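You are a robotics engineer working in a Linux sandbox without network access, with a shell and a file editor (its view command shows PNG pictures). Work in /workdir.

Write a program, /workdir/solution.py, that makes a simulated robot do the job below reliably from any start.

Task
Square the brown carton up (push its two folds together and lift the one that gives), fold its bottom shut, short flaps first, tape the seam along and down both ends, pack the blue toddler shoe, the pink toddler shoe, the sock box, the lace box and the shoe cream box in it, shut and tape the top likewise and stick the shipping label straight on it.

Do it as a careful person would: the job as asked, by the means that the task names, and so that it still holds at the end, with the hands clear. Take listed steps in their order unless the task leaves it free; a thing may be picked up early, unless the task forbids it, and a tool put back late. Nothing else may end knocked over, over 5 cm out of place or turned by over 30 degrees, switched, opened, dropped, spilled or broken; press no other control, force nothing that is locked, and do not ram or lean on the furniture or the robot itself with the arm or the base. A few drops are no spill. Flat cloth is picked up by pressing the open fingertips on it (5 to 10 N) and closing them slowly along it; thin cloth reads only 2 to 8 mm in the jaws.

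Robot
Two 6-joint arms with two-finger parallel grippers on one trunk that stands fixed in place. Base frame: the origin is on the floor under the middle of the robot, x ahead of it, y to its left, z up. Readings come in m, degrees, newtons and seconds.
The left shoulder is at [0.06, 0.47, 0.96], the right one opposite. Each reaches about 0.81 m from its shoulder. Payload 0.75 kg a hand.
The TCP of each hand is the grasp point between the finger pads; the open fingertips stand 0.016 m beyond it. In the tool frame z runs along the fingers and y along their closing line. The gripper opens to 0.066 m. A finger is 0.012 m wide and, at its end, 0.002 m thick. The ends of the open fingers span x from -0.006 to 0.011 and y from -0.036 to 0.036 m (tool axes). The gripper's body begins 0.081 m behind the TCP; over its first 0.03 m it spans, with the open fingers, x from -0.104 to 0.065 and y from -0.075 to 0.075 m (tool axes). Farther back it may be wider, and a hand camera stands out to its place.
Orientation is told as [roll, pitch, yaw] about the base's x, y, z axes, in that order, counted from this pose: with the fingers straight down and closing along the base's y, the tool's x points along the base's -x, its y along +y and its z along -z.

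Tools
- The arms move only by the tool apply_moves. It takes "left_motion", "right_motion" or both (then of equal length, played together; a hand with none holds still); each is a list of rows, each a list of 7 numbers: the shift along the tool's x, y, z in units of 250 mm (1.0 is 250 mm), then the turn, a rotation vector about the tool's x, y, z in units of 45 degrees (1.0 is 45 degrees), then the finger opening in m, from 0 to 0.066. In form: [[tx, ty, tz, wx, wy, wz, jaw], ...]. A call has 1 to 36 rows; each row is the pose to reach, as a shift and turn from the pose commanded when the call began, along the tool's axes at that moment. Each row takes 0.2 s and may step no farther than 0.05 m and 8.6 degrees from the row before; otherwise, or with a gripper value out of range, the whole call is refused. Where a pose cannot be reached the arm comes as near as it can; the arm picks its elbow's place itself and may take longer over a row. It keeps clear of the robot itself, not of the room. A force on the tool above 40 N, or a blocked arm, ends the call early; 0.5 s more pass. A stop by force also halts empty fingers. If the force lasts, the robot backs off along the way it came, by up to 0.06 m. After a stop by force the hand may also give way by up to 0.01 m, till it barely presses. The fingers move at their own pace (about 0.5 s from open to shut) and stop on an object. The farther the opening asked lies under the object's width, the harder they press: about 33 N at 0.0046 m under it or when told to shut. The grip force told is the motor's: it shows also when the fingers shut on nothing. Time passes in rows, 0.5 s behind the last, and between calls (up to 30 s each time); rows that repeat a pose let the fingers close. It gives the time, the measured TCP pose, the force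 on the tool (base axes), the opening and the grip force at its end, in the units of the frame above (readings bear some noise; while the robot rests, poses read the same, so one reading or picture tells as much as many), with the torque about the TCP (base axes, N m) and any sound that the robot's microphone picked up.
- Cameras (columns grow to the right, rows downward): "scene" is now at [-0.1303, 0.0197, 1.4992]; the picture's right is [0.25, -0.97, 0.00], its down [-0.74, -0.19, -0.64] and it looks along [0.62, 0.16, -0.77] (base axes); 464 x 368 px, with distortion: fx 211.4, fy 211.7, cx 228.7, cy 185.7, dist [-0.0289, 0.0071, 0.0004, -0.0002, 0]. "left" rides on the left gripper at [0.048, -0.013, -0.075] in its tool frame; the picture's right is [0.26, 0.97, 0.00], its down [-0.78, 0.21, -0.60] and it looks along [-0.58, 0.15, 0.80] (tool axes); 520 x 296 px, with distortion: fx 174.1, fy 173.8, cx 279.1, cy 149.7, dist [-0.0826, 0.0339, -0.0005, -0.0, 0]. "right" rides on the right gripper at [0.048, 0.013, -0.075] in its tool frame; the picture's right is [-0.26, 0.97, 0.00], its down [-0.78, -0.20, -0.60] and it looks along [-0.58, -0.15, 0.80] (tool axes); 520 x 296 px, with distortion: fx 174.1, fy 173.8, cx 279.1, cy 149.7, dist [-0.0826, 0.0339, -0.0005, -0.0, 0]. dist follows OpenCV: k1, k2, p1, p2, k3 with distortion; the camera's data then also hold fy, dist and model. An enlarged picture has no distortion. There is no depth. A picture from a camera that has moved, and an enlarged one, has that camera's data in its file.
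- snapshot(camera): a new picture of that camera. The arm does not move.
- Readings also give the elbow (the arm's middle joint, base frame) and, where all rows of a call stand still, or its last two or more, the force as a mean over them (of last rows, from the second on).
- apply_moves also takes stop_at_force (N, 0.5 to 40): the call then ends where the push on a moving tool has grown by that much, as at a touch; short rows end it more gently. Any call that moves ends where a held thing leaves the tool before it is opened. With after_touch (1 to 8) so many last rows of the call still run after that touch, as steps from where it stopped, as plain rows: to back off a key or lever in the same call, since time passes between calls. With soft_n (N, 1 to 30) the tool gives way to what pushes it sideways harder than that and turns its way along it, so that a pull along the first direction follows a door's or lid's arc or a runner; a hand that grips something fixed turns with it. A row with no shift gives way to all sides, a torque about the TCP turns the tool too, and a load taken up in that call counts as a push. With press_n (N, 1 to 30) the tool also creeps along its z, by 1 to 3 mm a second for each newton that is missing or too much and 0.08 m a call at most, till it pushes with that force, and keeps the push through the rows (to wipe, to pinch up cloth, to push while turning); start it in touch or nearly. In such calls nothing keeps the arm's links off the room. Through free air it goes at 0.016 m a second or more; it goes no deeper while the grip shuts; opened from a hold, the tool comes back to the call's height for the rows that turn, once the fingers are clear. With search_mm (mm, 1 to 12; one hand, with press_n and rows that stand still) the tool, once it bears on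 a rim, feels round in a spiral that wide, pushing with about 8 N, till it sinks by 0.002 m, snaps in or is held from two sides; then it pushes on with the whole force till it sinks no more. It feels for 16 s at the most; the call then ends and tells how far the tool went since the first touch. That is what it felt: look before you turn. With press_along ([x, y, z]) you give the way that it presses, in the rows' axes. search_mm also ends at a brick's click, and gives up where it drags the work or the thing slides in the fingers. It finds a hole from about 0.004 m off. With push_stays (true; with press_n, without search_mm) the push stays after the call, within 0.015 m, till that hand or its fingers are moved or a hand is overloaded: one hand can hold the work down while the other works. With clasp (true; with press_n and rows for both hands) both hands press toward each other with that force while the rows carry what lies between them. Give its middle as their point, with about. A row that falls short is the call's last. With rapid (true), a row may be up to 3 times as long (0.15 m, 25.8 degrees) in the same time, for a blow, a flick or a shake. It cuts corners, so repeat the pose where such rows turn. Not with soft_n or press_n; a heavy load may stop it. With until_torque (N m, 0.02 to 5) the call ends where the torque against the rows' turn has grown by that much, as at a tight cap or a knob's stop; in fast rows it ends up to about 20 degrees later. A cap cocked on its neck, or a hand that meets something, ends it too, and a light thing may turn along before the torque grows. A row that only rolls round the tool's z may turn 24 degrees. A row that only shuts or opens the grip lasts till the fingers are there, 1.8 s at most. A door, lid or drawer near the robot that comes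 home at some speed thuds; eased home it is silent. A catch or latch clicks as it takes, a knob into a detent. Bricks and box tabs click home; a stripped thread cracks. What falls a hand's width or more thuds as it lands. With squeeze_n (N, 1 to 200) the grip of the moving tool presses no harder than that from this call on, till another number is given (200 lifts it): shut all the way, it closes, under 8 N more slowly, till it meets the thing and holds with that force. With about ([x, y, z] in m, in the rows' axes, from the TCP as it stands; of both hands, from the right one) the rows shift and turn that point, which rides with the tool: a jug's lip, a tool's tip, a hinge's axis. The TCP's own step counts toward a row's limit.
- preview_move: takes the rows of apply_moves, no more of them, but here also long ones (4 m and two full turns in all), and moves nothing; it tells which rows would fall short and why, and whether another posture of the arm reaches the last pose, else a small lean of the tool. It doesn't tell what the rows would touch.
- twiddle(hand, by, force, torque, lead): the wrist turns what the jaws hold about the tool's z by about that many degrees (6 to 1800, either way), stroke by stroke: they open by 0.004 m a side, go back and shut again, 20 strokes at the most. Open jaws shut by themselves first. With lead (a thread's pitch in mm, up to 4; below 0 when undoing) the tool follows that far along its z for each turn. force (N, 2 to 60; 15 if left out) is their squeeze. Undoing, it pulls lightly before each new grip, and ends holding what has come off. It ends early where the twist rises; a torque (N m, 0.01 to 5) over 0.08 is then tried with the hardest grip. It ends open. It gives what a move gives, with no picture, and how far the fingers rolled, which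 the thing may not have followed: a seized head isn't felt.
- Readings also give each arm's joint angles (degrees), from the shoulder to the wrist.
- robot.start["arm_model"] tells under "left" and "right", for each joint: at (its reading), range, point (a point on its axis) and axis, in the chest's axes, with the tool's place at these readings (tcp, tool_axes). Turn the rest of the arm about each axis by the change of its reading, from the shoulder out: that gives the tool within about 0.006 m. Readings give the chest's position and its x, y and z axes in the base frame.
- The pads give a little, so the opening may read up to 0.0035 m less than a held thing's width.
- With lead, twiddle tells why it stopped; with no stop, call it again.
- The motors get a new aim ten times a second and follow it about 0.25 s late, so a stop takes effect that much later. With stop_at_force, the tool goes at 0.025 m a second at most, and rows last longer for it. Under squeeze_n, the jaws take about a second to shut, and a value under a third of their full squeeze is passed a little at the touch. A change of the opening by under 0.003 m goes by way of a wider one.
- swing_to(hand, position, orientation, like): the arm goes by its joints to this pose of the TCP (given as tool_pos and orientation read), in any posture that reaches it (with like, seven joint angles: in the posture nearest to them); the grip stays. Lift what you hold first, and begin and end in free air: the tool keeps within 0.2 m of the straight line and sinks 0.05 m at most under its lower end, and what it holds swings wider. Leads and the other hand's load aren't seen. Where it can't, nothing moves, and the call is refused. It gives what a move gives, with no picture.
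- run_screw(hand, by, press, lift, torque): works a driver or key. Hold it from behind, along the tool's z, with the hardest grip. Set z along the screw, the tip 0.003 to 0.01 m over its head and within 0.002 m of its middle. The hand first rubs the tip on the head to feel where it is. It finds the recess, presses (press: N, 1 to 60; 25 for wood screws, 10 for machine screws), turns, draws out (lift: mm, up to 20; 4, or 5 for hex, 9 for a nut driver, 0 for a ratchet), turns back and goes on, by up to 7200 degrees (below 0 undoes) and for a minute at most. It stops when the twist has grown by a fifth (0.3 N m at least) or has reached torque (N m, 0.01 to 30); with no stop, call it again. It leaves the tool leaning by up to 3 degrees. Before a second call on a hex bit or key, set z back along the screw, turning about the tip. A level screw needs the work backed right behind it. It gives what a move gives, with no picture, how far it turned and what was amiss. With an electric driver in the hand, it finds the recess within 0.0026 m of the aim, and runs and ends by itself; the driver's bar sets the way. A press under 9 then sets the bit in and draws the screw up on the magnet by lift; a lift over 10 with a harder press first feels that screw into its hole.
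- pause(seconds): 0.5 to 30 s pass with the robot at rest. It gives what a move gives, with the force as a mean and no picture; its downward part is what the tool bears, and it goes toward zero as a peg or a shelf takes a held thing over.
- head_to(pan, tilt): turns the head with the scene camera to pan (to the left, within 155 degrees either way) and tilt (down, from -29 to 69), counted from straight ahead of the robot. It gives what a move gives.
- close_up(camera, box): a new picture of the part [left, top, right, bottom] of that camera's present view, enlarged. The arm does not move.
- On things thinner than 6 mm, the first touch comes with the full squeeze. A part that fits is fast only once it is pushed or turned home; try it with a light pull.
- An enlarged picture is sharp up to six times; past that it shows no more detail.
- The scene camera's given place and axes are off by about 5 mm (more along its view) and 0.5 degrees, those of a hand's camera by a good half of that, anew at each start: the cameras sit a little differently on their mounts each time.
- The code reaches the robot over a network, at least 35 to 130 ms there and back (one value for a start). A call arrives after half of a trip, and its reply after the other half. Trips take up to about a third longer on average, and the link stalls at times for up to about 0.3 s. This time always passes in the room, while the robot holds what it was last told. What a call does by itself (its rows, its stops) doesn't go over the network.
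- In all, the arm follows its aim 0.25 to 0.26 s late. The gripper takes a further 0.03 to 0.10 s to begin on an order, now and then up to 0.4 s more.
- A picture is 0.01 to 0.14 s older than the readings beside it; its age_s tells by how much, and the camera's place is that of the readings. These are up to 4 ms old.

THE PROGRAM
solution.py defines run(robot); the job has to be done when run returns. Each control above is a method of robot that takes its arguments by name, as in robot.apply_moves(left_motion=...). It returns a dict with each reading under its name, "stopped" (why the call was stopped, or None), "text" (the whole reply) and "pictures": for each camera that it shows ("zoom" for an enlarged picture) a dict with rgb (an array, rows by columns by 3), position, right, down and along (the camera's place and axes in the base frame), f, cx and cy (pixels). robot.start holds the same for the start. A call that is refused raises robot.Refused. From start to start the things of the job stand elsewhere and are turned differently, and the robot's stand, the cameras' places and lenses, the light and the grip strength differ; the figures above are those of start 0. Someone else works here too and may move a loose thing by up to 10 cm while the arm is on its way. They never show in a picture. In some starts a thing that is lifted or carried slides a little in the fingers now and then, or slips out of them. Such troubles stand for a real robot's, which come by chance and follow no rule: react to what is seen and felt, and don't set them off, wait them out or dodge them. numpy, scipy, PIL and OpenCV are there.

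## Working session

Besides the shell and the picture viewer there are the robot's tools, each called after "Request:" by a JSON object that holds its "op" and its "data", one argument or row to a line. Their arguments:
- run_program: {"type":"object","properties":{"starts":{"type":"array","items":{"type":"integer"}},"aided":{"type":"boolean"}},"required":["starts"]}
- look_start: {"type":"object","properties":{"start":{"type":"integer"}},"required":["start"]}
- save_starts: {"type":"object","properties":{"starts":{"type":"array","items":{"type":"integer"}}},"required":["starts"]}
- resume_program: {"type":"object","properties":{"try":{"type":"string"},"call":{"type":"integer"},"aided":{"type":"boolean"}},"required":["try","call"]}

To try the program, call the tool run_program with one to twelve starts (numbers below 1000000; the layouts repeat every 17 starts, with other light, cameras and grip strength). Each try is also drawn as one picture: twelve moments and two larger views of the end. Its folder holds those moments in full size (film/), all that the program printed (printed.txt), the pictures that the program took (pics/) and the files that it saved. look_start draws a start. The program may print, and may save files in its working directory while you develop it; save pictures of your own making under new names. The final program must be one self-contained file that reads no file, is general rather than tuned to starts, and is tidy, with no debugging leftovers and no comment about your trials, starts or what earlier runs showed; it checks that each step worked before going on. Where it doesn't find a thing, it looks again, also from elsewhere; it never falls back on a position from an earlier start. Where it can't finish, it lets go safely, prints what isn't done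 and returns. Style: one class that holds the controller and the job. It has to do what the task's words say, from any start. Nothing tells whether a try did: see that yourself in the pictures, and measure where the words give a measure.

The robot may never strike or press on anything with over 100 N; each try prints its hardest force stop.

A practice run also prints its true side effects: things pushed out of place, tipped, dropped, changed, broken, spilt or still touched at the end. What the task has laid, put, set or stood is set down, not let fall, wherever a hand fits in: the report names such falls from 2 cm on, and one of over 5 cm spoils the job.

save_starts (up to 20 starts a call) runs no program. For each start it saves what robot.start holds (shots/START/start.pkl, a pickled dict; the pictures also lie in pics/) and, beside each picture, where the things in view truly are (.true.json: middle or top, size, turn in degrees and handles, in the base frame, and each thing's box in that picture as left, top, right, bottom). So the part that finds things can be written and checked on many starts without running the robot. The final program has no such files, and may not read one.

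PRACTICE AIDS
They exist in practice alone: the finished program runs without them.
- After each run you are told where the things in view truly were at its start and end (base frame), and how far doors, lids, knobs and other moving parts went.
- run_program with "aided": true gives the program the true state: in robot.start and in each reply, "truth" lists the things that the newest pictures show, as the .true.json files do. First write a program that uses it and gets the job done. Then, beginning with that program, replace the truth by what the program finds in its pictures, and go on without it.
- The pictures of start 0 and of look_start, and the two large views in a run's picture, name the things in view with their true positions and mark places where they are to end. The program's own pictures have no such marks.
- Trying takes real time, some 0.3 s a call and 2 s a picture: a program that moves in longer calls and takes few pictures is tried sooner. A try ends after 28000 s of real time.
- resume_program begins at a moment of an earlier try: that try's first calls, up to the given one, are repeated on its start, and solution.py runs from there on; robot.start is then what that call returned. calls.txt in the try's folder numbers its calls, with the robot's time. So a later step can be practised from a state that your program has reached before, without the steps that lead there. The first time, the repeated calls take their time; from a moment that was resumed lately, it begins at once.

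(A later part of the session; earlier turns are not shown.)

Request:
{"op": "run_program", "data": {
  "starts": [102,103,104,106,107,109,111,112,114,115,116,118],
  "aided": true
}}

```text
start 102: the program ran to its end; ended at 828 s after 514 calls; force stops 0; side effects: pk sock on the floor; picture: runs/115_start102/film.png
truly, at the start (base frame, m): blue toddler shoe middle [0.463, 0.081, 0.781], turned 6.0 degrees; brown carton inside top [0.348, 0.396, 0.828], turned -81.0 degrees; pink toddler shoe middle [0.462, -0.056, 0.781], turned 153.0 degrees; sock box middle [0.281, -0.082, 0.756], turned -96.0 degrees; lace box middle [0.292, 0.024, 0.752], turned -105.0 degrees; shoe cream box middle [0.337, -0.174, 0.757], turned -76.0 degrees; shipping label middle [0.694, 0.45, 0.815], turned -61.0 degrees; brown carton left wall middle [0.391, 0.444, 0.749], turned to 2.0 degrees (shut 90.0, open 0.0); brown carton left bottom flap middle [0.297, 0.429, 0.749], turned to 0.0 degrees (shut 90.0, open 0.0); brown carton front bottom flap middle [0.3, 0.389, 0.742], turned to 0.0 degrees (shut 90.0, open 0.0); brown carton back wall middle [0.423, 0.236, 0.752], turned to 178.0 degrees (shut 90.0, open 0.0); brown carton left top flap middle [0.485, 0.458, 0.749], turned to 0.0 degrees (shut 90.0, open 0.0); brown carton back bottom flap middle [0.325, 0.221, 0.752], turned to 0.0 degrees (shut 90.0, open 0.0); brown carton front top flap middle [0.495, 0.419, 0.742], turned to 0.0 degrees (shut 90.0, open 0.0); brown carton back top flap middle [0.521, 0.251, 0.752], turned to 0.0 degrees (shut 90.0, open 0.0)
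truly, at the end (base frame, m): brown carton middle [0.448, 0.086, 0.742], turned -75.0 degrees; blue toddler shoe middle [0.576, -0.27, 0.781], turned 94.0 degrees; brown carton inside top [0.4, 0.074, 0.828], turned -75.0 degrees; pink toddler shoe middle [0.46, -0.262, 0.781], turned -140.0 degrees; lace box middle [0.363, -0.264, 0.752], turned -8.0 degrees; shoe cream box middle [0.284, -0.257, 0.757], turned 3.0 degrees; shipping label middle [0.694, 0.45, 0.815], turned -61.0 degrees
truly, parts that move: brown carton left wall turns from 90 (shut) to 0 (open) degrees: 2 at the start, 2 to 2 on the way, 2 at the end; brown carton left bottom flap turns from 90 (shut) to 0 (open) degrees: 0 at the start, 0 to 0 on the way, 0 at the end; brown carton front bottom flap turns from 90 (shut) to 0 (open) degrees: 0 at the start, 0 to 0 on the way, 0 at the end; brown carton back wall turns from 90 (shut) to 0 (open) degrees: 178 at the start, 178 to 178 on the way, 178 at the end; brown carton left top flap turns from 90 (shut) to 0 (open) degrees: 0 at the start, 0 to 0 on the way, 0 at the end; brown carton back bottom flap turns from 90 (shut) to 0 (open) degrees: 0 at the start, 0 to 0.4 on the way, 0.4 at the end; brown carton front top flap turns from 90 (shut) to 0 (open) degrees: 0 at the start, 0 to 0 on the way, 0 at the end; brown carton back top flap turns from 90 (shut) to 0 (open) degrees: 0 at the start, -0.1 to 0 on the way, -0.1 at the end
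ERR RuntimeError('step 2') [] 514

start 103: the program ran to its end; ended at 860 s after 457 calls; force stops 0; side effects: none; picture: runs/115_start103/film.png
truly, at the start (base frame, m): blue toddler shoe middle [0.373, -0.159, 0.781], turned -20.0 degrees; brown carton inside top [0.351, 0.189, 0.828], turned -88.0 degrees; pink toddler shoe middle [0.283, -0.278, 0.781], turned 12.0 degrees; sock box middle [0.482, -0.303, 0.756], turned -18.0 degrees; lace box middle [0.216, -0.105, 0.752], turned 5.0 degrees; shoe cream box middle [0.248, -0.392, 0.757], turned 7.0 degrees; shipping label middle [0.605, 0.22, 0.815], turned -90.0 degrees; brown carton back bottom flap middle [0.307, 0.017, 0.752], turned to 0.0 degrees (shut 90.0, open 0.0); brown carton left bottom flap middle [0.304, 0.227, 0.749], turned to 0.0 degrees (shut 90.0, open 0.0); brown carton front bottom flap middle [0.301, 0.187, 0.742], turned to 0.0 degrees (shut 90.0, open 0.0); brown carton left wall middle [0.399, 0.231, 0.749], turned to 2.0 degrees (shut 90.0, open 0.0); brown carton back wall middle [0.406, 0.021, 0.752], turned to 178.0 degrees (shut 90.0, open 0.0); brown carton left top flap middle [0.494, 0.234, 0.749], turned to 0.0 degrees (shut 90.0, open 0.0); brown carton front top flap middle [0.499, 0.194, 0.742], turned to 0.0 degrees (shut 90.0, open 0.0); brown carton back top flap middle [0.505, 0.024, 0.752], turned to 0.0 degrees (shut 90.0, open 0.0); red tape gun middle [0.359, 0.44, 0.769], turned 15.0 degrees
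truly, at the end (base frame, m): brown carton middle [0.277, 0.159, 0.881], turned -129.0 degrees; blue toddler shoe middle [0.516, -0.443, 0.781], turned 163.0 degrees; brown carton inside top [0.344, 0.104, 0.931], turned -129.0 degrees; pink toddler shoe middle [0.368, -0.343, 0.781], turned -96.0 degrees; sock box middle [0.482, -0.303, 0.756], turned -18.0 degrees; lace box middle [0.585, -0.362, 0.752], turned -107.0 degrees; shoe cream box middle [0.248, -0.392, 0.757], turned 7.0 degrees; shipping label middle [0.605, 0.22, 0.815], turned -90.0 degrees; brown carton front bottom flap middle [0.303, 0.137, 0.963], turned to 52.4 degrees (shut 90.0, open 0.0); brown carton left bottom flap middle [0.397, 0.169, 0.935], turned to 87.6 degrees (shut 90.0, open 0.0); brown carton left wall middle [0.424, 0.202, 0.881], turned to 89.7 degrees (shut 90.0, open 0.0); brown carton back bottom flap middle [0.385, 0.07, 0.963], turned to 52.5 degrees (shut 90.0, open 0.0)
truly, parts that move: brown carton back bottom flap turns from 90 (shut) to 0 (open) degrees: 0 at the start, 0 to 90.3 on the way, 52.5 at the end; brown carton left bottom flap turns from 90 (shut) to 0 (open) degrees: 0 at the start, -7.1 to 106.6 on the way, 87.6 at the end; brown carton front bottom flap turns from 90 (shut) to 0 (open) degrees: 0 at the start, 0 to 90.3 on the way, 52.4 at the end; brown carton left wall turns from 90 (shut) to 0 (open) degrees: 2 at the start, 2 to 135 on the way, 89.7 at the end; brown carton back wall turns from 90 (shut) to 0 (open) degrees: 178 at the start, 45 to 178 on the way, 90.3 at the end; brown carton left top flap turns from 90 (shut) to 0 (open) degrees: 0 at the start, -0.1 to 0 on the way, -0.1 at the end; brown carton front top flap turns from 90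 (shut) to 0 (open) degrees: 0 at the start, 0 to 1.6 on the way, 1.4 at the end; brown carton back top flap turns from 90 (shut) to 0 (open) degrees: 0 at the start, -1.3 to 0.8 on the way, 0.8 at the end
ERR RuntimeError('step 5') [] 457

start 104: the program ran to its end; ended at 1036 s after 545 calls; force stops 0; side effects: none; picture: runs/115_start104/film.png
truly, at the start (base frame, m): blue toddler shoe middle [0.481, -0.158, 0.781], turned -179.0 degrees; brown carton inside top [0.306, 0.22, 0.828], turned -85.0 degrees; pink toddler shoe middle [0.502, -0.336, 0.781], turned 164.0 degrees; sock box middle [0.312, -0.192, 0.756], turned -102.0 degrees; lace box middle [0.479, -0.24, 0.752], turned -101.0 degrees; shoe cream box middle [0.354, -0.295, 0.757], turned -130.0 degrees; shipping label middle [0.671, 0.3, 0.815], turned -53.0 degrees; brown carton left wall middle [0.352, 0.265, 0.749], turned to 2.0 degrees (shut 90.0, open 0.0); brown carton left top flap middle [0.447, 0.273, 0.749], turned to 0.0 degrees (shut 90.0, open 0.0); brown carton front top flap middle [0.454, 0.233, 0.742], turned to 0.0 degrees (shut 90.0, open 0.0); brown carton left bottom flap middle [0.257, 0.256, 0.749], turned to 0.0 degrees (shut 90.0, open 0.0); brown carton front bottom flap middle [0.257, 0.216, 0.742], turned to 0.0 degrees (shut 90.0, open 0.0); brown carton back wall middle [0.371, 0.055, 0.752], turned to 178.0 degrees (shut 90.0, open 0.0); brown carton back top flap middle [0.469, 0.064, 0.752], turned to 0.0 degrees (shut 90.0, open 0.0); brown carton back bottom flap middle [0.272, 0.047, 0.752], turned to 0.0 degrees (shut 90.0, open 0.0); label feeder middle [0.692, 0.315, 0.777], turned -53.0 degrees
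truly, at the end (base frame, m): brown carton middle [0.256, 0.168, 0.881], turned -130.0 degrees; blue toddler shoe middle [0.333, -0.383, 0.781], turned 163.0 degrees; pink toddler shoe middle [0.502, -0.336, 0.781], turned 164.0 degrees; sock box middle [0.571, -0.147, 0.756], turned 163.0 degrees; lace box middle [0.479, -0.24, 0.752], turned -101.0 degrees; shoe cream box middle [0.354, -0.295, 0.757], turned -130.0 degrees; shipping label middle [0.671, 0.3, 0.815], turned -53.0 degrees; brown carton front bottom flap middle [0.282, 0.147, 0.964], turned to 52.3 degrees (shut 90.0, open 0.0); brown carton left bottom flap middle [0.376, 0.177, 0.935], turned to 87.5 degrees (shut 90.0, open 0.0); brown carton back bottom flap middle [0.363, 0.079, 0.963], turned to 52.5 degrees (shut 90.0, open 0.0)
truly, parts that move: brown carton left wall turns from 90 (shut) to 0 (open) degrees: 2 at the start, 2 to 135 on the way, 89.9 at the end; brown carton left top flap turns from 90 (shut) to 0 (open) degrees: 0 at the start, 0 to 0 on the way, -0 at the end; brown carton front top flap turns from 90 (shut) to 0 (open) degrees: 0 at the start, 0 to 2.1 on the way, 1.9 at the end; brown carton left bottom flap turns from 90 (shut) to 0 (open) degrees: 0 at the start, -6.9 to 108.6 on the way, 87.5 at the end; brown carton front bottom flap turns from 90 (shut) to 0 (open) degrees: 0 at the start, 0 to 90.3 on the way, 52.3 at the end; brown carton back wall turns from 90 (shut) to 0 (open) degrees: 178 at the start, 45 to 178 on the way, 90.1 at the end; brown carton back top flap turns from 90 (shut) to 0 (open) degrees: 0 at the start, -5.4 to 0.7 on the way, -3.9 at the end; brown carton back bottom flap turns from 90 (shut) to 0 (open) degrees: 0 at the start, 0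 to 90.3 on the way, 52.5 at the end
ERR RuntimeError('step 5') [] 545

start 106: the program ran to its end; ended at 756 s after 448 calls; force stops 0; side effects: none; picture: runs/115_start106/film.png
truly, at the start (base frame, m): blue toddler shoe middle [0.416, -0.082, 0.781], turned -149.0 degrees; brown carton inside top [0.324, 0.287, 0.828], turned -113.0 degrees; pink toddler shoe middle [0.489, -0.31, 0.781], turned -71.0 degrees; sock box middle [0.259, -0.183, 0.756], turned -18.0 degrees; lace box middle [0.389, -0.217, 0.752], turned -165.0 degrees; shoe cream box middle [0.235, -0.375, 0.757], turned -68.0 degrees; shipping label middle [0.583, 0.336, 0.815], turned -102.0 degrees; brown carton back wall middle [0.303, 0.112, 0.752], turned to 178.0 degrees (shut 90.0, open 0.0); brown carton back top flap middle [0.393, 0.073, 0.752], turned to 0.0 degrees (shut 90.0, open 0.0); brown carton left wall middle [0.386, 0.305, 0.749], turned to 2.0 degrees (shut 90.0, open 0.0); brown carton left bottom flap middle [0.299, 0.342, 0.749], turned to 0.0 degrees (shut 90.0, open 0.0); brown carton front bottom flap middle [0.279, 0.307, 0.742], turned to 0.0 degrees (shut 90.0, open 0.0); brown carton back bottom flap middle [0.212, 0.151, 0.752], turned to 0.0 degrees (shut 90.0, open 0.0); brown carton left top flap middle [0.473, 0.267, 0.749], turned to 0.0 degrees (shut 90.0, open 0.0); brown carton front top flap middle [0.461, 0.229, 0.742], turned to 0.0 degrees (shut 90.0, open 0.0); label feeder middle [0.608, 0.33, 0.777], turned -102.0 degrees
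truly, at the end (base frame, m): blue toddler shoe middle [0.368, -0.398, 0.781], turned -6.0 degrees; brown carton inside top [0.267, 0.12, 0.828], turned -118.0 degrees; pink toddler shoe middle [0.489, -0.31, 0.781], turned -71.0 degrees; sock box middle [0.573, -0.226, 0.756], turned -155.0 degrees; lace box middle [0.597, -0.391, 0.752], turned 7.0 degrees; shoe cream box middle [0.235, -0.375, 0.757], turned -68.0 degrees; shipping label middle [0.583, 0.336, 0.815], turned -102.0 degrees
truly, parts that move: brown carton back wall turns from 90 (shut) to 0 (open) degrees: 178 at the start, 178 to 178 on the way, 178 at the end; brown carton back top flap turns from 90 (shut) to 0 (open) degrees: 0 at the start, 0 to 0.1 on the way, 0.1 at the end; brown carton left wall turns from 90 (shut) to 0 (open) degrees: 2 at the start, 2 to 2 on the way, 2 at the end; brown carton left bottom flap turns from 90 (shut) to 0 (open) degrees: 0 at the start, -0.3 to 0 on the way, -0.3 at the end; brown carton front bottom flap turns from 90 (shut) to 0 (open) degrees: 0 at the start, 0 to 0.6 on the way, 0.6 at the end; brown carton back bottom flap turns from 90 (shut) to 0 (open) degrees: 0 at the start, 0 to 0.4 on the way, 0.4 at the end; brown carton left top flap turns from 90 (shut) to 0 (open) degrees: 0 at the start, 0 to 0.1 on the way, 0.1 at the end; brown carton front top flap turns from 90 (shut) to 0 (open) degrees: 0 at the start, 0 to 0.3 on the way, 0.3 at the end
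ERR RuntimeError('step 2') [] 448

start 107: the program ran to its end; ended at 890 s after 537 calls; force stops 0; side effects: none; picture: runs/115_start107/film.png
truly, at the start (base frame, m): blue toddler shoe middle [0.448, -0.239, 0.781], turned -15.0 degrees; brown carton inside top [0.302, 0.15, 0.828], turned -100.0 degrees; pink toddler shoe middle [0.497, -0.408, 0.781], turned -12.0 degrees; sock box middle [0.275, -0.193, 0.756], turned -127.0 degrees; lace box middle [0.562, -0.118, 0.752], turned 93.0 degrees; shoe cream box middle [0.253, -0.393, 0.757], turned -78.0 degrees; shipping label middle [0.608, 0.234, 0.815], turned -89.0 degrees; brown carton back wall middle [0.322, -0.026, 0.752], turned to 178.0 degrees (shut 90.0, open 0.0); brown carton back top flap middle [0.419, -0.043, 0.752], turned to 0.0 degrees (shut 90.0, open 0.0); brown carton left wall middle [0.357, 0.181, 0.749], turned to 2.0 degrees (shut 90.0, open 0.0); brown carton left bottom flap middle [0.264, 0.197, 0.749], turned to 0.0 degrees (shut 90.0, open 0.0); brown carton back bottom flap middle [0.224, -0.009, 0.752], turned to 0.0 degrees (shut 90.0, open 0.0); brown carton front bottom flap middle [0.253, 0.158, 0.742], turned to 0.0 degrees (shut 90.0, open 0.0); brown carton left top flap middle [0.451, 0.165, 0.749], turned to 0.0 degrees (shut 90.0, open 0.0); brown carton front top flap middle [0.448, 0.125, 0.742], turned to 0.0 degrees (shut 90.0, open 0.0); red tape gun middle [0.461, 0.42, 0.769], turned 2.0 degrees
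truly, at the end (base frame, m): brown carton middle [0.292, -0.027, 0.742], turned -91.0 degrees; blue toddler shoe middle [0.487, -0.505, 0.805], turned 10.0 degrees; brown carton inside top [0.243, -0.026, 0.828], turned -91.0 degrees; pink toddler shoe middle [0.497, -0.408, 0.781], turned -12.0 degrees; sock box middle [0.586, -0.291, 0.756], turned 164.0 degrees; lace box middle [0.514, -0.506, 0.752], turned -116.0 degrees; shoe cream box middle [0.576, -0.159, 0.757], turned 118.0 degrees; shipping label middle [0.608, 0.234, 0.815], turned -89.0 degrees
truly, parts that move: brown carton back wall turns from 90 (shut) to 0 (open) degrees: 178 at the start, 177.9 to 178 on the way, 178 at the end; brown carton back top flap turns from 90 (shut) to 0 (open) degrees: 0 at the start, 0 to 0.3 on the way, 0.3 at the end; brown carton left wall turns from 90 (shut) to 0 (open) degrees: 2 at the start, 2 to 2.1 on the way, 2 at the end; brown carton left bottom flap turns from 90 (shut) to 0 (open) degrees: 0 at the start, -0.8 to 0 on the way, -0.8 at the end; brown carton back bottom flap turns from 90 (shut) to 0 (open) degrees: 0 at the start, -0.2 to 0 on the way, 0 at the end; brown carton front bottom flap turns from 90 (shut) to 0 (open) degrees: 0 at the start, 0 to 0.9 on the way, 0.9 at the end; brown carton left top flap turns from 90 (shut) to 0 (open) degrees: 0 at the start, 0 to 0.2 on the way, 0.1 at the end; brown carton front top flap turns from 90 (shut) to 0 (open) degrees: 0 at the start, 0 to 0.3 on the way, 0.2 at the end
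ERR RuntimeError('step 2') [] 537

start 109: the program ran to its end; ended at 1143 s after 603 calls; force stops 2, the hardest at 56 N; side effects: pk gun is still touched; picture: runs/115_start109/film.png
truly, at the start (base frame, m): blue toddler shoe middle [0.529, -0.207, 0.781], turned 62.0 degrees; brown carton inside top [0.308, 0.236, 0.828], turned -79.0 degrees; pink toddler shoe middle [0.385, -0.258, 0.781], turned 82.0 degrees; sock box middle [0.285, -0.205, 0.756], turned -87.0 degrees; lace box middle [0.354, -0.109, 0.752], turned -67.0 degrees; shoe cream box middle [0.264, -0.335, 0.757], turned -14.0 degrees; shipping label middle [0.653, 0.347, 0.815], turned -121.0 degrees; brown carton left wall middle [0.348, 0.286, 0.749], turned to 2.0 degrees (shut 90.0, open 0.0); brown carton left bottom flap middle [0.255, 0.267, 0.749], turned to 0.0 degrees (shut 90.0, open 0.0); brown carton back bottom flap middle [0.293, 0.06, 0.752], turned to 0.0 degrees (shut 90.0, open 0.0); brown carton left top flap middle [0.441, 0.304, 0.749], turned to 0.0 degrees (shut 90.0, open 0.0); brown carton front bottom flap middle [0.259, 0.227, 0.742], turned to 0.0 degrees (shut 90.0, open 0.0); brown carton front top flap middle [0.453, 0.266, 0.742], turned to 0.0 degrees (shut 90.0, open 0.0); brown carton back wall middle [0.39, 0.08, 0.752], turned to 178.0 degrees (shut 90.0, open 0.0); brown carton back top flap middle [0.487, 0.099, 0.752], turned to 0.0 degrees (shut 90.0, open 0.0); carton leaflet middle [0.713, -0.015, 0.873], turned -88.0 degrees
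truly, at the end (base frame, m): brown carton middle [0.339, 0.101, 0.881], turned -153.0 degrees; blue toddler shoe middle [0.529, -0.207, 0.781], turned 62.0 degrees; brown carton inside top [0.379, 0.023, 0.931], turned -153.0 degrees; pink toddler shoe middle [0.534, -0.397, 0.781], turned -1.0 degrees; sock box middle [0.362, -0.395, 0.756], turned 170.0 degrees; lace box middle [0.382, -0.276, 0.752], turned 172.0 degrees; shoe cream box middle [0.264, -0.335, 0.757], turned -14.0 degrees; shipping label middle [0.653, 0.347, 0.815], turned -121.0 degrees; brown carton front bottom flap middle [0.359, 0.062, 0.938], turned to 89.3 degrees (shut 90.0, open 0.0)
truly, parts that move: brown carton left wall turns from 90 (shut) to 0 (open) degrees: 2 at the start, 2 to 135 on the way, 90 at the end; brown carton left bottom flap turns from 90 (shut) to 0 (open) degrees: 0 at the start, -5.6 to 114.4 on the way, 89.8 at the end; brown carton back bottom flap turns from 90 (shut) to 0 (open) degrees: 0 at the start, -1.4 to 90.3 on the way, 90.1 at the end; brown carton left top flap turns from 90 (shut) to 0 (open) degrees: 0 at the start, 0 to 0 on the way, -0 at the end; brown carton front bottom flap turns from 90 (shut) to 0 (open) degrees: 0 at the start, 0 to 90.3 on the way, 89.3 at the end; brown carton front top flap turns from 90 (shut) to 0 (open) degrees: 0 at the start, -0.3 to 1.7 on the way, -0.2 at the end; brown carton back wall turns from 90 (shut) to 0 (open) degrees: 178 at the start, 45 to 178 on the way, 90 at the end; brown carton back top flap turns from 90 (shut) to 0 (open) degrees: 0 at the start, -0.8 to 1.8 on the way, 1.5 at the end
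ERR RuntimeError('step 5') [] 603

start 111: the program ran to its end; ended at 1821 s after 1034 calls; force stops 0; side effects: none; picture: runs/115_start111/film.png
truly, at the start (base frame, m): blue toddler shoe middle [0.382, -0.22, 0.781], turned 162.0 degrees; brown carton inside top [0.298, 0.174, 0.828], turned -90.0 degrees; pink toddler shoe middle [0.535, -0.395, 0.781], turned 141.0 degrees; sock box middle [0.386, -0.485, 0.756], turned 104.0 degrees; lace box middle [0.382, -0.374, 0.752], turned 151.0 degrees; shoe cream box middle [0.272, -0.373, 0.757], turned 166.0 degrees; shipping label middle [0.654, 0.247, 0.815], turned -70.0 degrees; brown carton back wall middle [0.348, 0.004, 0.752], turned to 178.0 degrees (shut 90.0, open 0.0); brown carton back bottom flap middle [0.249, 0.004, 0.752], turned to 0.0 degrees (shut 90.0, open 0.0); brown carton back top flap middle [0.447, 0.004, 0.752], turned to 0.0 degrees (shut 90.0, open 0.0); brown carton right wall middle [0.348, -0.036, 0.745], turned to 2.0 degrees (shut 90.0, open 0.0); brown carton left wall middle [0.347, 0.214, 0.749], turned to 2.0 degrees (shut 90.0, open 0.0); brown carton front bottom flap middle [0.248, 0.173, 0.742], turned to 0.0 degrees (shut 90.0, open 0.0); brown carton front top flap middle [0.446, 0.174, 0.742], turned to 0.0 degrees (shut 90.0, open 0.0); brown carton left bottom flap middle [0.252, 0.214, 0.749], turned to 0.0 degrees (shut 90.0, open 0.0); brown carton left top flap middle [0.442, 0.214, 0.749], turned to 0.0 degrees (shut 90.0, open 0.0)
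truly, at the end (base frame, m): brown carton middle [0.447, -0.036, 0.797], turned -110.0 degrees; shipping label middle [0.32, 0.007, 0.855], turned 159.0 degrees
truly, parts that move: brown carton back wall turns from 90 (shut) to 0 (open) degrees: 178 at the start, 45 to 178 on the way, 90.2 at the end; brown carton back bottom flap turns from 90 (shut) to 0 (open) degrees: 0 at the start, 0 to 90.3 on the way, 90 at the end; brown carton back top flap turns from 90 (shut) to 0 (open) degrees: 0 at the start, -6.2 to 90.3 on the way, 90.1 at the end; brown carton right wall turns from 90 (shut) to 0 (open) degrees: 2 at the start, 2 to 135 on the way, 89.8 at the end; brown carton left wall turns from 90 (shut) to 0 (open) degrees: 2 at the start, 2 to 135 on the way, 89.8 at the end; brown carton front bottom flap turns from 90 (shut) to 0 (open) degrees: 0 at the start, 0 to 90.3 on the way, 90 at the end; brown carton front top flap turns from 90 (shut) to 0 (open) degrees: 0 at the start, 0 to 90.3 on the way, 90.1 at the end; brown carton left bottom flap turns from 90 (shut) to 0 (open) degrees: 0 at the start, -6.3 to 105.2 on the way, 89.7 at the end
END 1034

start 112: the program ran to its end; ended at 1602 s after 881 calls; force stops 0; side effects: none; picture: runs/115_start112/film.png
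truly, at the start (base frame, m): blue toddler shoe middle [0.452, -0.119, 0.781], turned 21.0 degrees; brown carton inside top [0.347, 0.264, 0.828], turned -93.0 degrees; pink toddler shoe middle [0.437, -0.246, 0.781], turned 0.0 degrees; sock box middle [0.299, -0.232, 0.756], turned 42.0 degrees; lace box middle [0.403, -0.325, 0.752], turned -112.0 degrees; shoe cream box middle [0.26, -0.357, 0.757], turned 169.0 degrees; shipping label middle [0.585, 0.335, 0.815], turned -90.0 degrees; brown carton back wall middle [0.387, 0.092, 0.752], turned to 178.0 degrees (shut 90.0, open 0.0); brown carton left wall middle [0.399, 0.301, 0.749], turned to 2.0 degrees (shut 90.0, open 0.0); brown carton front bottom flap middle [0.298, 0.267, 0.742], turned to 0.0 degrees (shut 90.0, open 0.0); brown carton back bottom flap middle [0.289, 0.097, 0.752], turned to 0.0 degrees (shut 90.0, open 0.0); brown carton left bottom flap middle [0.304, 0.307, 0.749], turned to 0.0 degrees (shut 90.0, open 0.0); brown carton front top flap middle [0.496, 0.256, 0.742], turned to 0.0 degrees (shut 90.0, open 0.0); brown carton back top flap middle [0.486, 0.086, 0.752], turned to 0.0 degrees (shut 90.0, open 0.0); brown carton left top flap middle [0.494, 0.296, 0.749], turned to 0.0 degrees (shut 90.0, open 0.0); label feeder middle [0.611, 0.335, 0.777], turned -90.0 degrees
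truly, at the end (base frame, m): brown carton middle [0.441, -0.035, 0.797], turned -109.0 degrees; shipping label middle [0.317, 0.009, 0.855], turned 159.0 degrees
truly, parts that move: brown carton back wall turns from 90 (shut) to 0 (open) degrees: 178 at the start, 45 to 178 on the way, 90.3 at the end; brown carton left wall turns from 90 (shut) to 0 (open) degrees: 2 at the start, 2 to 135 on the way, 89.7 at the end; brown carton front bottom flap turns from 90 (shut) to 0 (open) degrees: 0 at the start, 0 to 90.3 on the way, 90 at the end; brown carton back bottom flap turns from 90 (shut) to 0 (open) degrees: 0 at the start, -0.7 to 90.3 on the way, 90 at the end; brown carton left bottom flap turns from 90 (shut) to 0 (open) degrees: 0 at the start, -6.5 to 106.1 on the way, 89.7 at the end; brown carton front top flap turns from 90 (shut) to 0 (open) degrees: 0 at the start, -5.4 to 90.3 on the way, 90.1 at the end; brown carton back top flap turns from 90 (shut) to 0 (open) degrees: 0 at the start, -2.2 to 90.3 on the way, 90.1 at the end; brown carton left top flap turns from 90 (shut) to 0 (open) degrees: 0 at the start, -6.1 to 107.3 on the way, 89.8 at the end
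END 881

start 114: the program ran to its end; ended at 1073 s after 586 calls; force stops 0; side effects: none; picture: runs/115_start114/film.png
truly, at the start (base frame, m): blue toddler shoe middle [0.465, -0.113, 0.781], turned -20.0 degrees; brown carton inside top [0.474, 0.224, 0.828], turned -96.0 degrees; pink toddler shoe middle [0.575, -0.229, 0.781], turned -9.0 degrees; sock box middle [0.344, -0.234, 0.756], turned -98.0 degrees; lace box middle [0.505, -0.342, 0.752], turned -143.0 degrees; shoe cream box middle [0.369, -0.321, 0.757], turned -152.0 degrees; shipping label middle [0.759, 0.303, 0.815], turned -58.0 degrees; brown carton back bottom flap middle [0.409, 0.06, 0.752], turned to 0.0 degrees (shut 90.0, open 0.0); brown carton front bottom flap middle [0.425, 0.229, 0.742], turned to 0.0 degrees (shut 90.0, open 0.0); brown carton left bottom flap middle [0.433, 0.268, 0.749], turned to 0.0 degrees (shut 90.0, open 0.0); brown carton back wall middle [0.507, 0.05, 0.752], turned to 178.0 degrees (shut 90.0, open 0.0); brown carton left wall middle [0.528, 0.259, 0.749], turned to 2.0 degrees (shut 90.0, open 0.0); brown carton back top flap middle [0.606, 0.041, 0.752], turned to 0.0 degrees (shut 90.0, open 0.0); brown carton front top flap middle [0.622, 0.21, 0.742], turned to 0.0 degrees (shut 90.0, open 0.0); brown carton left top flap middle [0.622, 0.25, 0.749], turned to 0.0 degrees (shut 90.0, open 0.0)
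truly, at the end (base frame, m): brown carton middle [0.275, 0.148, 0.881], turned -132.0 degrees; blue toddler shoe middle [0.576, -0.351, 0.781], turned -87.0 degrees; pink toddler shoe middle [0.363, -0.4, 0.781], turned -10.0 degrees; sock box middle [0.447, -0.272, 0.756], turned -50.0 degrees; lace box middle [0.505, -0.342, 0.752], turned -143.0 degrees; shoe cream box middle [0.369, -0.321, 0.757], turned -152.0 degrees; shipping label middle [0.759, 0.303, 0.815], turned -58.0 degrees; brown carton front bottom flap middle [0.301, 0.125, 0.964], turned to 52.3 degrees (shut 90.0, open 0.0); brown carton left bottom flap middle [0.396, 0.152, 0.935], turned to 87.5 degrees (shut 90.0, open 0.0); brown carton back bottom flap middle [0.379, 0.055, 0.963], turned to 52.7 degrees (shut 90.0, open 0.0)
truly, parts that move: brown carton back bottom flap turns from 90 (shut) to 0 (open) degrees: 0 at the start, -1.5 to 90.3 on the way, 52.7 at the end; brown carton front bottom flap turns from 90 (shut) to 0 (open) degrees: 0 at the start, -1.5 to 90.3 on the way, 52.3 at the end; brown carton left bottom flap turns from 90 (shut) to 0 (open) degrees: 0 at the start, -6.2 to 106.9 on the way, 87.5 at the end; brown carton back wall turns from 90 (shut) to 0 (open) degrees: 178 at the start, 45 to 178 on the way, 90.2 at the end; brown carton left wall turns from 90 (shut) to 0 (open) degrees: 2 at the start, 2 to 135 on the way, 89.8 at the end; brown carton back top flap turns from 90 (shut) to 0 (open) degrees: 0 at the start, -0.9 to 1.3 on the way, 0.7 at the end; brown carton front top flap turns from 90 (shut) to 0 (open) degrees: 0 at the start, 0 to 1.5 on the way, 1.3 at the end; brown carton left top flap turns from 90 (shut) to 0 (open) degrees: 0 at the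 start, 0 to 0 on the way, 0 at the end
ERR RuntimeError('step 5') [] 586

start 115: the program ran to its end; ended at 979 s after 541 calls; force stops 0; side effects: none; picture: runs/115_start115/film.png
truly, at the start (base frame, m): blue toddler shoe middle [0.546, -0.283, 0.781], turned 171.0 degrees; brown carton inside top [0.341, 0.099, 0.828], turned -67.0 degrees; pink toddler shoe middle [0.533, -0.439, 0.781], turned 127.0 degrees; sock box middle [0.329, -0.329, 0.756], turned -112.0 degrees; lace box middle [0.424, -0.226, 0.752], turned 4.0 degrees; shoe cream box middle [0.389, -0.48, 0.757], turned 120.0 degrees; shipping label middle [0.722, 0.225, 0.815], turned -125.0 degrees; brown carton back bottom flap middle [0.362, -0.077, 0.752], turned to 0.0 degrees (shut 90.0, open 0.0); brown carton left bottom flap middle [0.284, 0.119, 0.749], turned to 0.0 degrees (shut 90.0, open 0.0); brown carton left wall middle [0.372, 0.155, 0.749], turned to 2.0 degrees (shut 90.0, open 0.0); brown carton front bottom flap middle [0.296, 0.08, 0.742], turned to 0.0 degrees (shut 90.0, open 0.0); brown carton back wall middle [0.453, -0.038, 0.752], turned to 178.0 degrees (shut 90.0, open 0.0); brown carton left top flap middle [0.459, 0.192, 0.749], turned to 0.0 degrees (shut 90.0, open 0.0); brown carton front top flap middle [0.478, 0.157, 0.742], turned to 0.0 degrees (shut 90.0, open 0.0); brown carton back top flap middle [0.544, 0.0, 0.752], turned to 0.0 degrees (shut 90.0, open 0.0)
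truly, at the end (base frame, m): brown carton middle [0.294, 0.17, 0.881], turned -112.0 degrees; blue toddler shoe middle [0.359, -0.416, 0.781], turned 13.0 degrees; pink toddler shoe middle [0.533, -0.439, 0.781], turned 127.0 degrees; sock box middle [0.572, -0.331, 0.756], turned -150.0 degrees; lace box middle [0.476, -0.49, 0.752], turned -149.0 degrees; shoe cream box middle [0.389, -0.48, 0.757], turned 120.0 degrees; shipping label middle [0.722, 0.225, 0.815], turned -125.0 degrees; brown carton left bottom flap middle [0.406, 0.214, 0.935], turned to 87.4 degrees (shut 90.0, open 0.0); brown carton front bottom flap middle [0.325, 0.157, 0.964], turned to 51.1 degrees (shut 90.0, open 0.0); brown carton back bottom flap middle [0.423, 0.116, 0.964], turned to 52.3 degrees (shut 90.0, open 0.0)
truly, parts that move: brown carton back bottom flap turns from 90 (shut) to 0 (open) degrees: 0 at the start, 0 to 90.3 on the way, 52.3 at the end; brown carton left bottom flap turns from 90 (shut) to 0 (open) degrees: 0 at the start, -6.7 to 106.2 on the way, 87.4 at the end; brown carton left wall turns from 90 (shut) to 0 (open) degrees: 2 at the start, 2 to 135 on the way, 90 at the end; brown carton front bottom flap turns from 90 (shut) to 0 (open) degrees: 0 at the start, 0 to 90.3 on the way, 51.1 at the end; brown carton back wall turns from 90 (shut) to 0 (open) degrees: 178 at the start, 45 to 178 on the way, 90.1 at the end; brown carton left top flap turns from 90 (shut) to 0 (open) degrees: 0 at the start, 0 to 0 on the way, 0 at the end; brown carton front top flap turns from 90 (shut) to 0 (open) degrees: 0 at the start, 0 to 6 on the way, 1.1 at the end; brown carton back top flap turns from 90 (shut) to 0 (open) degrees: 0 at the start, -4.6 to 0.6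 on the way, -4.3 at the end
ERR RuntimeError('step 5') [] 541

start 116: the program ran to its end; ended at 779 s after 429 calls; force stops 4, the hardest at 43 N; side effects: pk gun is still touched; picture: runs/115_start116/film.png
truly, at the start (base frame, m): blue toddler shoe middle [0.444, -0.457, 0.781], turned 1.0 degrees; brown carton inside top [0.405, 0.13, 0.828], turned -90.0 degrees; pink toddler shoe middle [0.594, -0.331, 0.781], turned -108.0 degrees; sock box middle [0.459, -0.301, 0.756], turned 68.0 degrees; lace box middle [0.327, -0.352, 0.752], turned -81.0 degrees; shoe cream box middle [0.485, -0.392, 0.757], turned -89.0 degrees; shipping label middle [0.685, 0.235, 0.815], turned -90.0 degrees; brown carton left bottom flap middle [0.36, 0.17, 0.749], turned to 0.0 degrees (shut 90.0, open 0.0); brown carton back bottom flap middle [0.356, -0.04, 0.752], turned to 0.0 degrees (shut 90.0, open 0.0); brown carton front bottom flap middle [0.356, 0.13, 0.742], turned to 0.0 degrees (shut 90.0, open 0.0); brown carton left wall middle [0.455, 0.17, 0.749], turned to 2.0 degrees (shut 90.0, open 0.0); brown carton back wall middle [0.455, -0.04, 0.752], turned to 178.0 degrees (shut 90.0, open 0.0); brown carton left top flap middle [0.55, 0.17, 0.749], turned to 0.0 degrees (shut 90.0, open 0.0); brown carton front top flap middle [0.554, 0.13, 0.742], turned to 0.0 degrees (shut 90.0, open 0.0); brown carton back top flap middle [0.554, -0.04, 0.752], turned to 0.0 degrees (shut 90.0, open 0.0); red tape gun middle [0.474, 0.409, 0.769], turned 10.0 degrees
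truly, at the end (base frame, m): brown carton middle [0.3, 0.483, 0.881], turned -123.0 degrees; blue toddler shoe middle [0.444, -0.457, 0.781], turned 1.0 degrees; brown carton inside top [0.373, 0.436, 0.931], turned -123.0 degrees; pink toddler shoe middle [0.594, -0.331, 0.781], turned -108.0 degrees; sock box middle [0.293, -0.494, 0.756], turned -175.0 degrees; lace box middle [0.327, -0.352, 0.752], turned -81.0 degrees; shoe cream box middle [0.485, -0.392, 0.757], turned -89.0 degrees; shipping label middle [0.685, 0.235, 0.815], turned -90.0 degrees; red tape gun middle [0.334, 0.382, 1.185], turned 4.0 degrees; brown carton front bottom flap middle [0.328, 0.465, 0.965], turned to 50.1 degrees (shut 90.0, open 0.0); brown carton back bottom flap middle [0.456, 0.387, 0.979], turned to -12.6 degrees (shut 90.0, open 0.0); brown carton right bottom flap middle [0.327, 0.369, 0.934], turned to 88.6 degrees (shut 90.0, open 0.0); brown carton left bottom flap middle [0.421, 0.508, 0.936], turned to 86.0 degrees (shut 90.0, open 0.0); brown carton right wall middle [0.305, 0.332, 0.881], turned to 91.5 degrees (shut 90.0, open 0.0); brown carton back wall middle [0.448, 0.393, 0.881], turned to 88.5 degrees (shut 90.0, open 0.0); brown carton left wall middle [0.443, 0.544, 0.881], turned to 91.5 degrees (shut 90.0, open 0.0)
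truly, parts that move: brown carton left bottom flap turns from 90 (shut) to 0 (open) degrees: 0 at the start, -5.7 to 108.3 on the way, 86 at the end; brown carton back bottom flap turns from 90 (shut) to 0 (open) degrees: 0 at the start, -30.3 to 23.3 on the way, -12.6 at the end; brown carton front bottom flap turns from 90 (shut) to 0 (open) degrees: 0 at the start, -1.5 to 90.3 on the way, 50.1 at the end; brown carton left wall turns from 90 (shut) to 0 (open) degrees: 2 at the start, 2 to 135 on the way, 91.5 at the end; brown carton back wall turns from 90 (shut) to 0 (open) degrees: 178 at the start, 45 to 178 on the way, 88.5 at the end; brown carton left top flap turns from 90 (shut) to 0 (open) degrees: 0 at the start, 0 to 12.9 on the way, 12.9 at the end; brown carton front top flap turns from 90 (shut) to 0 (open) degrees: 0 at the start, -0.4 to 1.2 on the way, -0.4 at the end; brown carton back top flap turns from 90 (shut) to 0 (open) degrees: 0 at the start, -5 to 0.7 on the way, -5 at the end
ERR RuntimeError('step 5') [] 429

start 118: the program ran to its end; ended at 1314 s after 705 calls; force stops 0; side effects: none; picture: runs/115_start118/film.png
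truly, at the start (base frame, m): blue toddler shoe middle [0.479, -0.134, 0.781], turned 31.0 degrees; brown carton inside top [0.39, 0.285, 0.828], turned -117.0 degrees; pink toddler shoe middle [0.47, -0.314, 0.781], turned 98.0 degrees; sock box middle [0.345, -0.33, 0.756], turned 39.0 degrees; lace box middle [0.291, -0.104, 0.752], turned 92.0 degrees; shoe cream box middle [0.239, -0.252, 0.757], turned -84.0 degrees; shipping label middle [0.709, 0.279, 0.815], turned -81.0 degrees; brown carton right top flap middle [0.425, 0.033, 0.745], turned to -0.0 degrees (shut 90.0, open 0.0); brown carton right wall middle [0.34, 0.075, 0.745], turned to 2.0 degrees (shut 90.0, open 0.0); brown carton back top flap middle [0.446, 0.067, 0.752], turned to 0.0 degrees (shut 90.0, open 0.0); brown carton back wall middle [0.358, 0.111, 0.752], turned to 178.0 degrees (shut 90.0, open 0.0); brown carton back bottom flap middle [0.27, 0.156, 0.752], turned to 0.0 degrees (shut 90.0, open 0.0); brown carton front bottom flap middle [0.346, 0.307, 0.742], turned to 0.0 degrees (shut 90.0, open 0.0); brown carton left bottom flap middle [0.367, 0.342, 0.749], turned to 0.0 degrees (shut 90.0, open 0.0); brown carton left wall middle [0.452, 0.299, 0.749], turned to 2.0 degrees (shut 90.0, open 0.0); carton leaflet middle [0.731, -0.045, 0.873], turned -94.0 degrees
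truly, at the end (base frame, m): brown carton middle [0.427, 0.085, 0.797], turned -99.0 degrees; blue toddler shoe middle [0.377, 0.048, 0.788], turned 87.0 degrees; pink toddler shoe middle [0.286, 0.07, 0.788], turned 79.0 degrees; sock box middle [0.313, 0.191, 0.771], turned -99.0 degrees; shoe cream box middle [0.415, 0.177, 0.764], turned 173.0 degrees; shipping label middle [0.709, 0.279, 0.815], turned -81.0 degrees
truly, parts that move: brown carton right top flap turns from 90 (shut) to 0 (open) degrees: -0 at the start, -5.9 to 104.4 on the way, 87.1 at the end; brown carton right wall turns from 90 (shut) to 0 (open) degrees: 2 at the start, 2 to 135 on the way, 90.4 at the end; brown carton back top flap turns from 90 (shut) to 0 (open) degrees: 0 at the start, -5 to 90.3 on the way, 51.4 at the end; brown carton back wall turns from 90 (shut) to 0 (open) degrees: 178 at the start, 45 to 178 on the way, 89.6 at the end; brown carton back bottom flap turns from 90 (shut) to 0 (open) degrees: 0 at the start, 0 to 90.3 on the way, 90 at the end; brown carton front bottom flap turns from 90 (shut) to 0 (open) degrees: 0 at the start, 0 to 90.3 on the way, 90 at the end; brown carton left bottom flap turns from 90 (shut) to 0 (open) degrees: 0 at the start, -6.7 to 104.6 on the way, 89.7 at the end; brown carton left wall turns from 90 (shut) to 0 (open) degrees: 2 at the start, 2 to 135 on the way, 90.3 at the end
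ERR RuntimeError('step 14') [] 705
```

```bash
cd /workdir; ls runs | tail -12; for d in $(ls -d runs/* | tail -12); do echo $d; grep -h -o -E "(FAIL|Could not|STOP|ERR|OFF).*" $d/log.txt | cut -c1-150 | head -12; done
```

```text
115_start102
115_start103
115_start104
115_start106
115_start107
115_start109
115_start111
115_start112
115_start114
115_start115
115_start116
115_start118
runs/115_start102
OFF pink shoe [189 -177] 103 true [462 -56] 153
OFF blue shoe [580 -173] 108 true [562 -169] 93
OFF blue shoe [580 -173] 109 true [562 -169] 93
FAIL ['square_up:989']
Could not square the carton up: the carton is not square
OFF blue shoe [550 -345] -82 true [576 -270] 94
FAIL ['square_up:960', 'make_room:876', 'find:259']
Could not square the carton up: the sock box is nowhere to be seen
OFF blue shoe [549 -345] -83 true [576 -270] 94
FAIL ['square_up:960', 'make_room:876', 'find:259']
Could not square the carton up: the sock box is nowhere to be seen
OFF blue shoe [551 -345] -80 true [576 -270] 94
runs/115_start103
FAIL ['seal:1317', 'fetch_gun:1217', 'grip_gun:1191', 'approach:773', 'go_to:1189', 'move:559']
Could not shut and tape its bottom: the left hand falls short in row 9 (row 9: the arm would meet the robot's body; short by 0.014 m and 0.0 degrees)
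FAIL ['seal:1317', 'fetch_gun:1217', 'grip_gun:1191', 'approach:773', 'go_to:1189', 'move:559']
Could not shut and tape its bottom: the left hand falls short in row 9 (row 9: the arm would meet the robot's body; short by 0.012 m and 0.0 degrees)
FAIL ['seal:1317', 'fetch_gun:1217', 'grip_gun:1191', 'approach:773', 'go_to:1189', 'move:559']
Could not shut and tape its bottom: the left hand falls short in row 9 (row 9: the arm would meet the robot's body; short by 0.013 m and 0.0 degrees)
FAIL ['seal:1317', 'fetch_gun:1217', 'grip_gun:1191', 'approach:773', 'go_to:1189', 'move:559']
Could not shut and tape its bottom: the left hand falls short in row 9 (row 9: the arm would meet the robot's body; short by 0.014 m and 0.0 degrees)
ERR RuntimeError('step 5') []
runs/115_start104
FAIL ['seal:1318', 'seat_gun:1231', 'find_roller:284', 'find_roller:1179']
Could not shut and tape its bottom: the tape gun is not in the fingers
FAIL ['seal:1318', 'seat_gun:1231', 'find_roller:284', 'find_roller:1179']
Could not shut and tape its bottom: the tape gun is not in the fingers
FAIL ['seal:1318', 'seat_gun:1231', 'find_roller:284', 'find_roller:1179']
Could not shut and tape its bottom: the tape gun is not in the fingers
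FAIL ['seal:1318', 'seat_gun:1231', 'find_roller:284', 'find_roller:1179']
Could not shut and tape its bottom: the tape gun is not in the fingers
ERR RuntimeError('step 5') []
runs/115_start106
FAIL ['square_up:989']
Could not square the carton up: the carton is not square
FAIL ['square_up:960', 'make_room:879', 'put_aside:863', 'pick:263', 'pick:826']
Could not square the carton up: the blue shoe is not in the fingers
STOP 355 stopped in row 9 (right hand): the held thing left the tool; the commanded pose is now the
FAIL ['square_up:960', 'make_room:879', 'put_aside:863', 'pick:263', 'pick:828', 'move:559']
Could not square the carton up: stopped in row 9 (right hand): the held thing left the tool; the commanded pose is now the measured one
FAIL ['square_up:964', 'move:559']
Could not square the carton up: the right hand falls short in row 2 (row 2: the arm would meet the robot's body; short by 0.011 m and 1.0 degrees)
ERR RuntimeError('step 2') []
runs/115_start107
FAIL ['square_up:989']
Could not square the carton up: the carton is not square
FAIL ['square_up:989']
Could not square the carton up: the carton is not square
FAIL ['square_up:989']
Could not square the carton up: the carton is not square
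OFF blue shoe [475 -480] 29 true [487 -505] 10
FAIL ['square_up:960', 'make_room:876', 'find:259']
Could not square the carton up: the lace box is nowhere to be seen
ERR RuntimeError('step 2') []
runs/115_start109
FAIL ['seal:1318', 'seat_gun:1231', 'find_roller:284', 'find_roller:1179']
Could not shut and tape its bottom: the tape gun is not in the fingers
FAIL ['seal:1318', 'seat_gun:1231', 'find_roller:284', 'find_roller:1179']
Could not shut and tape its bottom: the tape gun is not in the fingers
STOP 555 stopped in row 30 (left hand): the force on the tool passed its limit at 56 N (the reading
FAIL ['seal:1321', 'lay_gun_down:1240', 'move:559']
Could not shut and tape its bottom: stopped in row 30 (left hand): the force on the tool passed its limit at 56 N (the readings are from after the sto
STOP 567 stopped in row 30 (left hand): the force on the tool passed its limit at 50 N (the reading
FAIL ['seal:1316', 'shut:1137', 'fold_all_flaps:1123', 'move:556']
Could not shut and tape its bottom: the left arm cannot follow its way
ERR RuntimeError('step 5') []
runs/115_start111
FAIL ['square_up:989']
Could not square the carton up: the carton is not square
FAIL ['seal:1318', 'seat_gun:1231', 'find_roller:284', 'find_roller:1179']
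Could not shut and tape its bottom: the tape gun is not in the fingers
FAIL ['seal:1318', 'seat_gun:1231', 'find_roller:284', 'find_roller:1179']
Could not shut and tape its bottom: the tape gun is not in the fingers
FAIL ['pack:893', 'pick:263', 'pick:826']
Could not pack the sock box: the sock box is not in the fingers
runs/115_start112
FAIL ['seal:1319', 'lay_strip:1287', 'press_on:1280']
Could not shut and tape its top: the tape has left the seam
runs/115_start114
FAIL ['seal:1318', 'seat_gun:1231', 'find_roller:284', 'find_roller:1179']
Could not shut and tape its bottom: the tape gun is not in the fingers
FAIL ['seal:1318', 'seat_gun:1231', 'find_roller:284', 'find_roller:1179']
Could not shut and tape its bottom: the tape gun is not in the fingers
FAIL ['seal:1318', 'seat_gun:1231', 'find_roller:284', 'find_roller:1179']
Could not shut and tape its bottom: the tape gun is not in the fingers
FAIL ['seal:1318', 'seat_gun:1231', 'find_roller:284', 'find_roller:1179']
Could not shut and tape its bottom: the tape gun is not in the fingers
ERR RuntimeError('step 5') []
runs/115_start115
FAIL ['seal:1318', 'seat_gun:1231', 'find_roller:284', 'find_roller:1179']
Could not shut and tape its bottom: the tape gun is not in the fingers
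FAIL ['seal:1319', 'lay_strip:1287']
Could not shut and tape its bottom: the tape does not stick
FAIL ['seal:1316', 'shut:1135', 'fold_long_flaps:1099', 'swing:533']
Could not shut and tape its bottom: a place is out of the arm's reach
FAIL ['seal:1316', 'shut:1135', 'fold_long_flaps:1099', 'swing:533']
Could not shut and tape its bottom: a place is out of the arm's reach
ERR RuntimeError('step 5') []
runs/115_start116
FAIL ['seal:1319', 'lay_strip:1287']
Could not shut and tape its bottom: the tape does not stick
STOP 383 stopped in row 23 (left hand): the force on the tool passed its limit at 43 N (the reading
FAIL ['seal:1316', 'shut:1137', 'fold_all_flaps:1109', 'swing:533']
Could not shut and tape its bottom: a place is out of the arm's reach
STOP 397 stopped in row 10 (left hand): the force on the tool passed its limit at 40 N (the reading
FAIL ['seal:1316', 'shut:1137', 'fold_all_flaps:1109', 'swing:533']
Could not shut and tape its bottom: a place is out of the arm's reach
STOP 411 stopped in row 9 (left hand): the force on the tool passed its limit at 40 N (the readings
FAIL ['seal:1316', 'shut:1137', 'fold_all_flaps:1109', 'swing:533']
Could not shut and tape its bottom: a place is out of the arm's reach
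STOP 425 stopped in row 10 (left hand): the force on the tool passed its limit at 40 N (the reading
runs/115_start118
FAIL ['seal:1316', 'shut:1137', 'fold_all_flaps:1122', 'fold_long_flaps:1099', 'swing:533']
Could not shut and tape its top: a place is out of the arm's reach
FAIL ['seal:1316', 'shut:1137', 'fold_all_flaps:1122', 'fold_long_flaps:1099', 'swing:533']
Could not shut and tape its top: a place is out of the arm's reach
FAIL ['seal:1316', 'shut:1137', 'fold_all_flaps:1122', 'fold_long_flaps:1099', 'swing:533']
Could not shut and tape its top: a place is out of the arm's reach
FAIL ['seal:1316', 'shut:1137', 'fold_all_flaps:1122', 'fold_long_flaps:1099', 'swing:533']
Could not shut and tape its top: a place is out of the arm's reach
ERR RuntimeError('step 14') []
```

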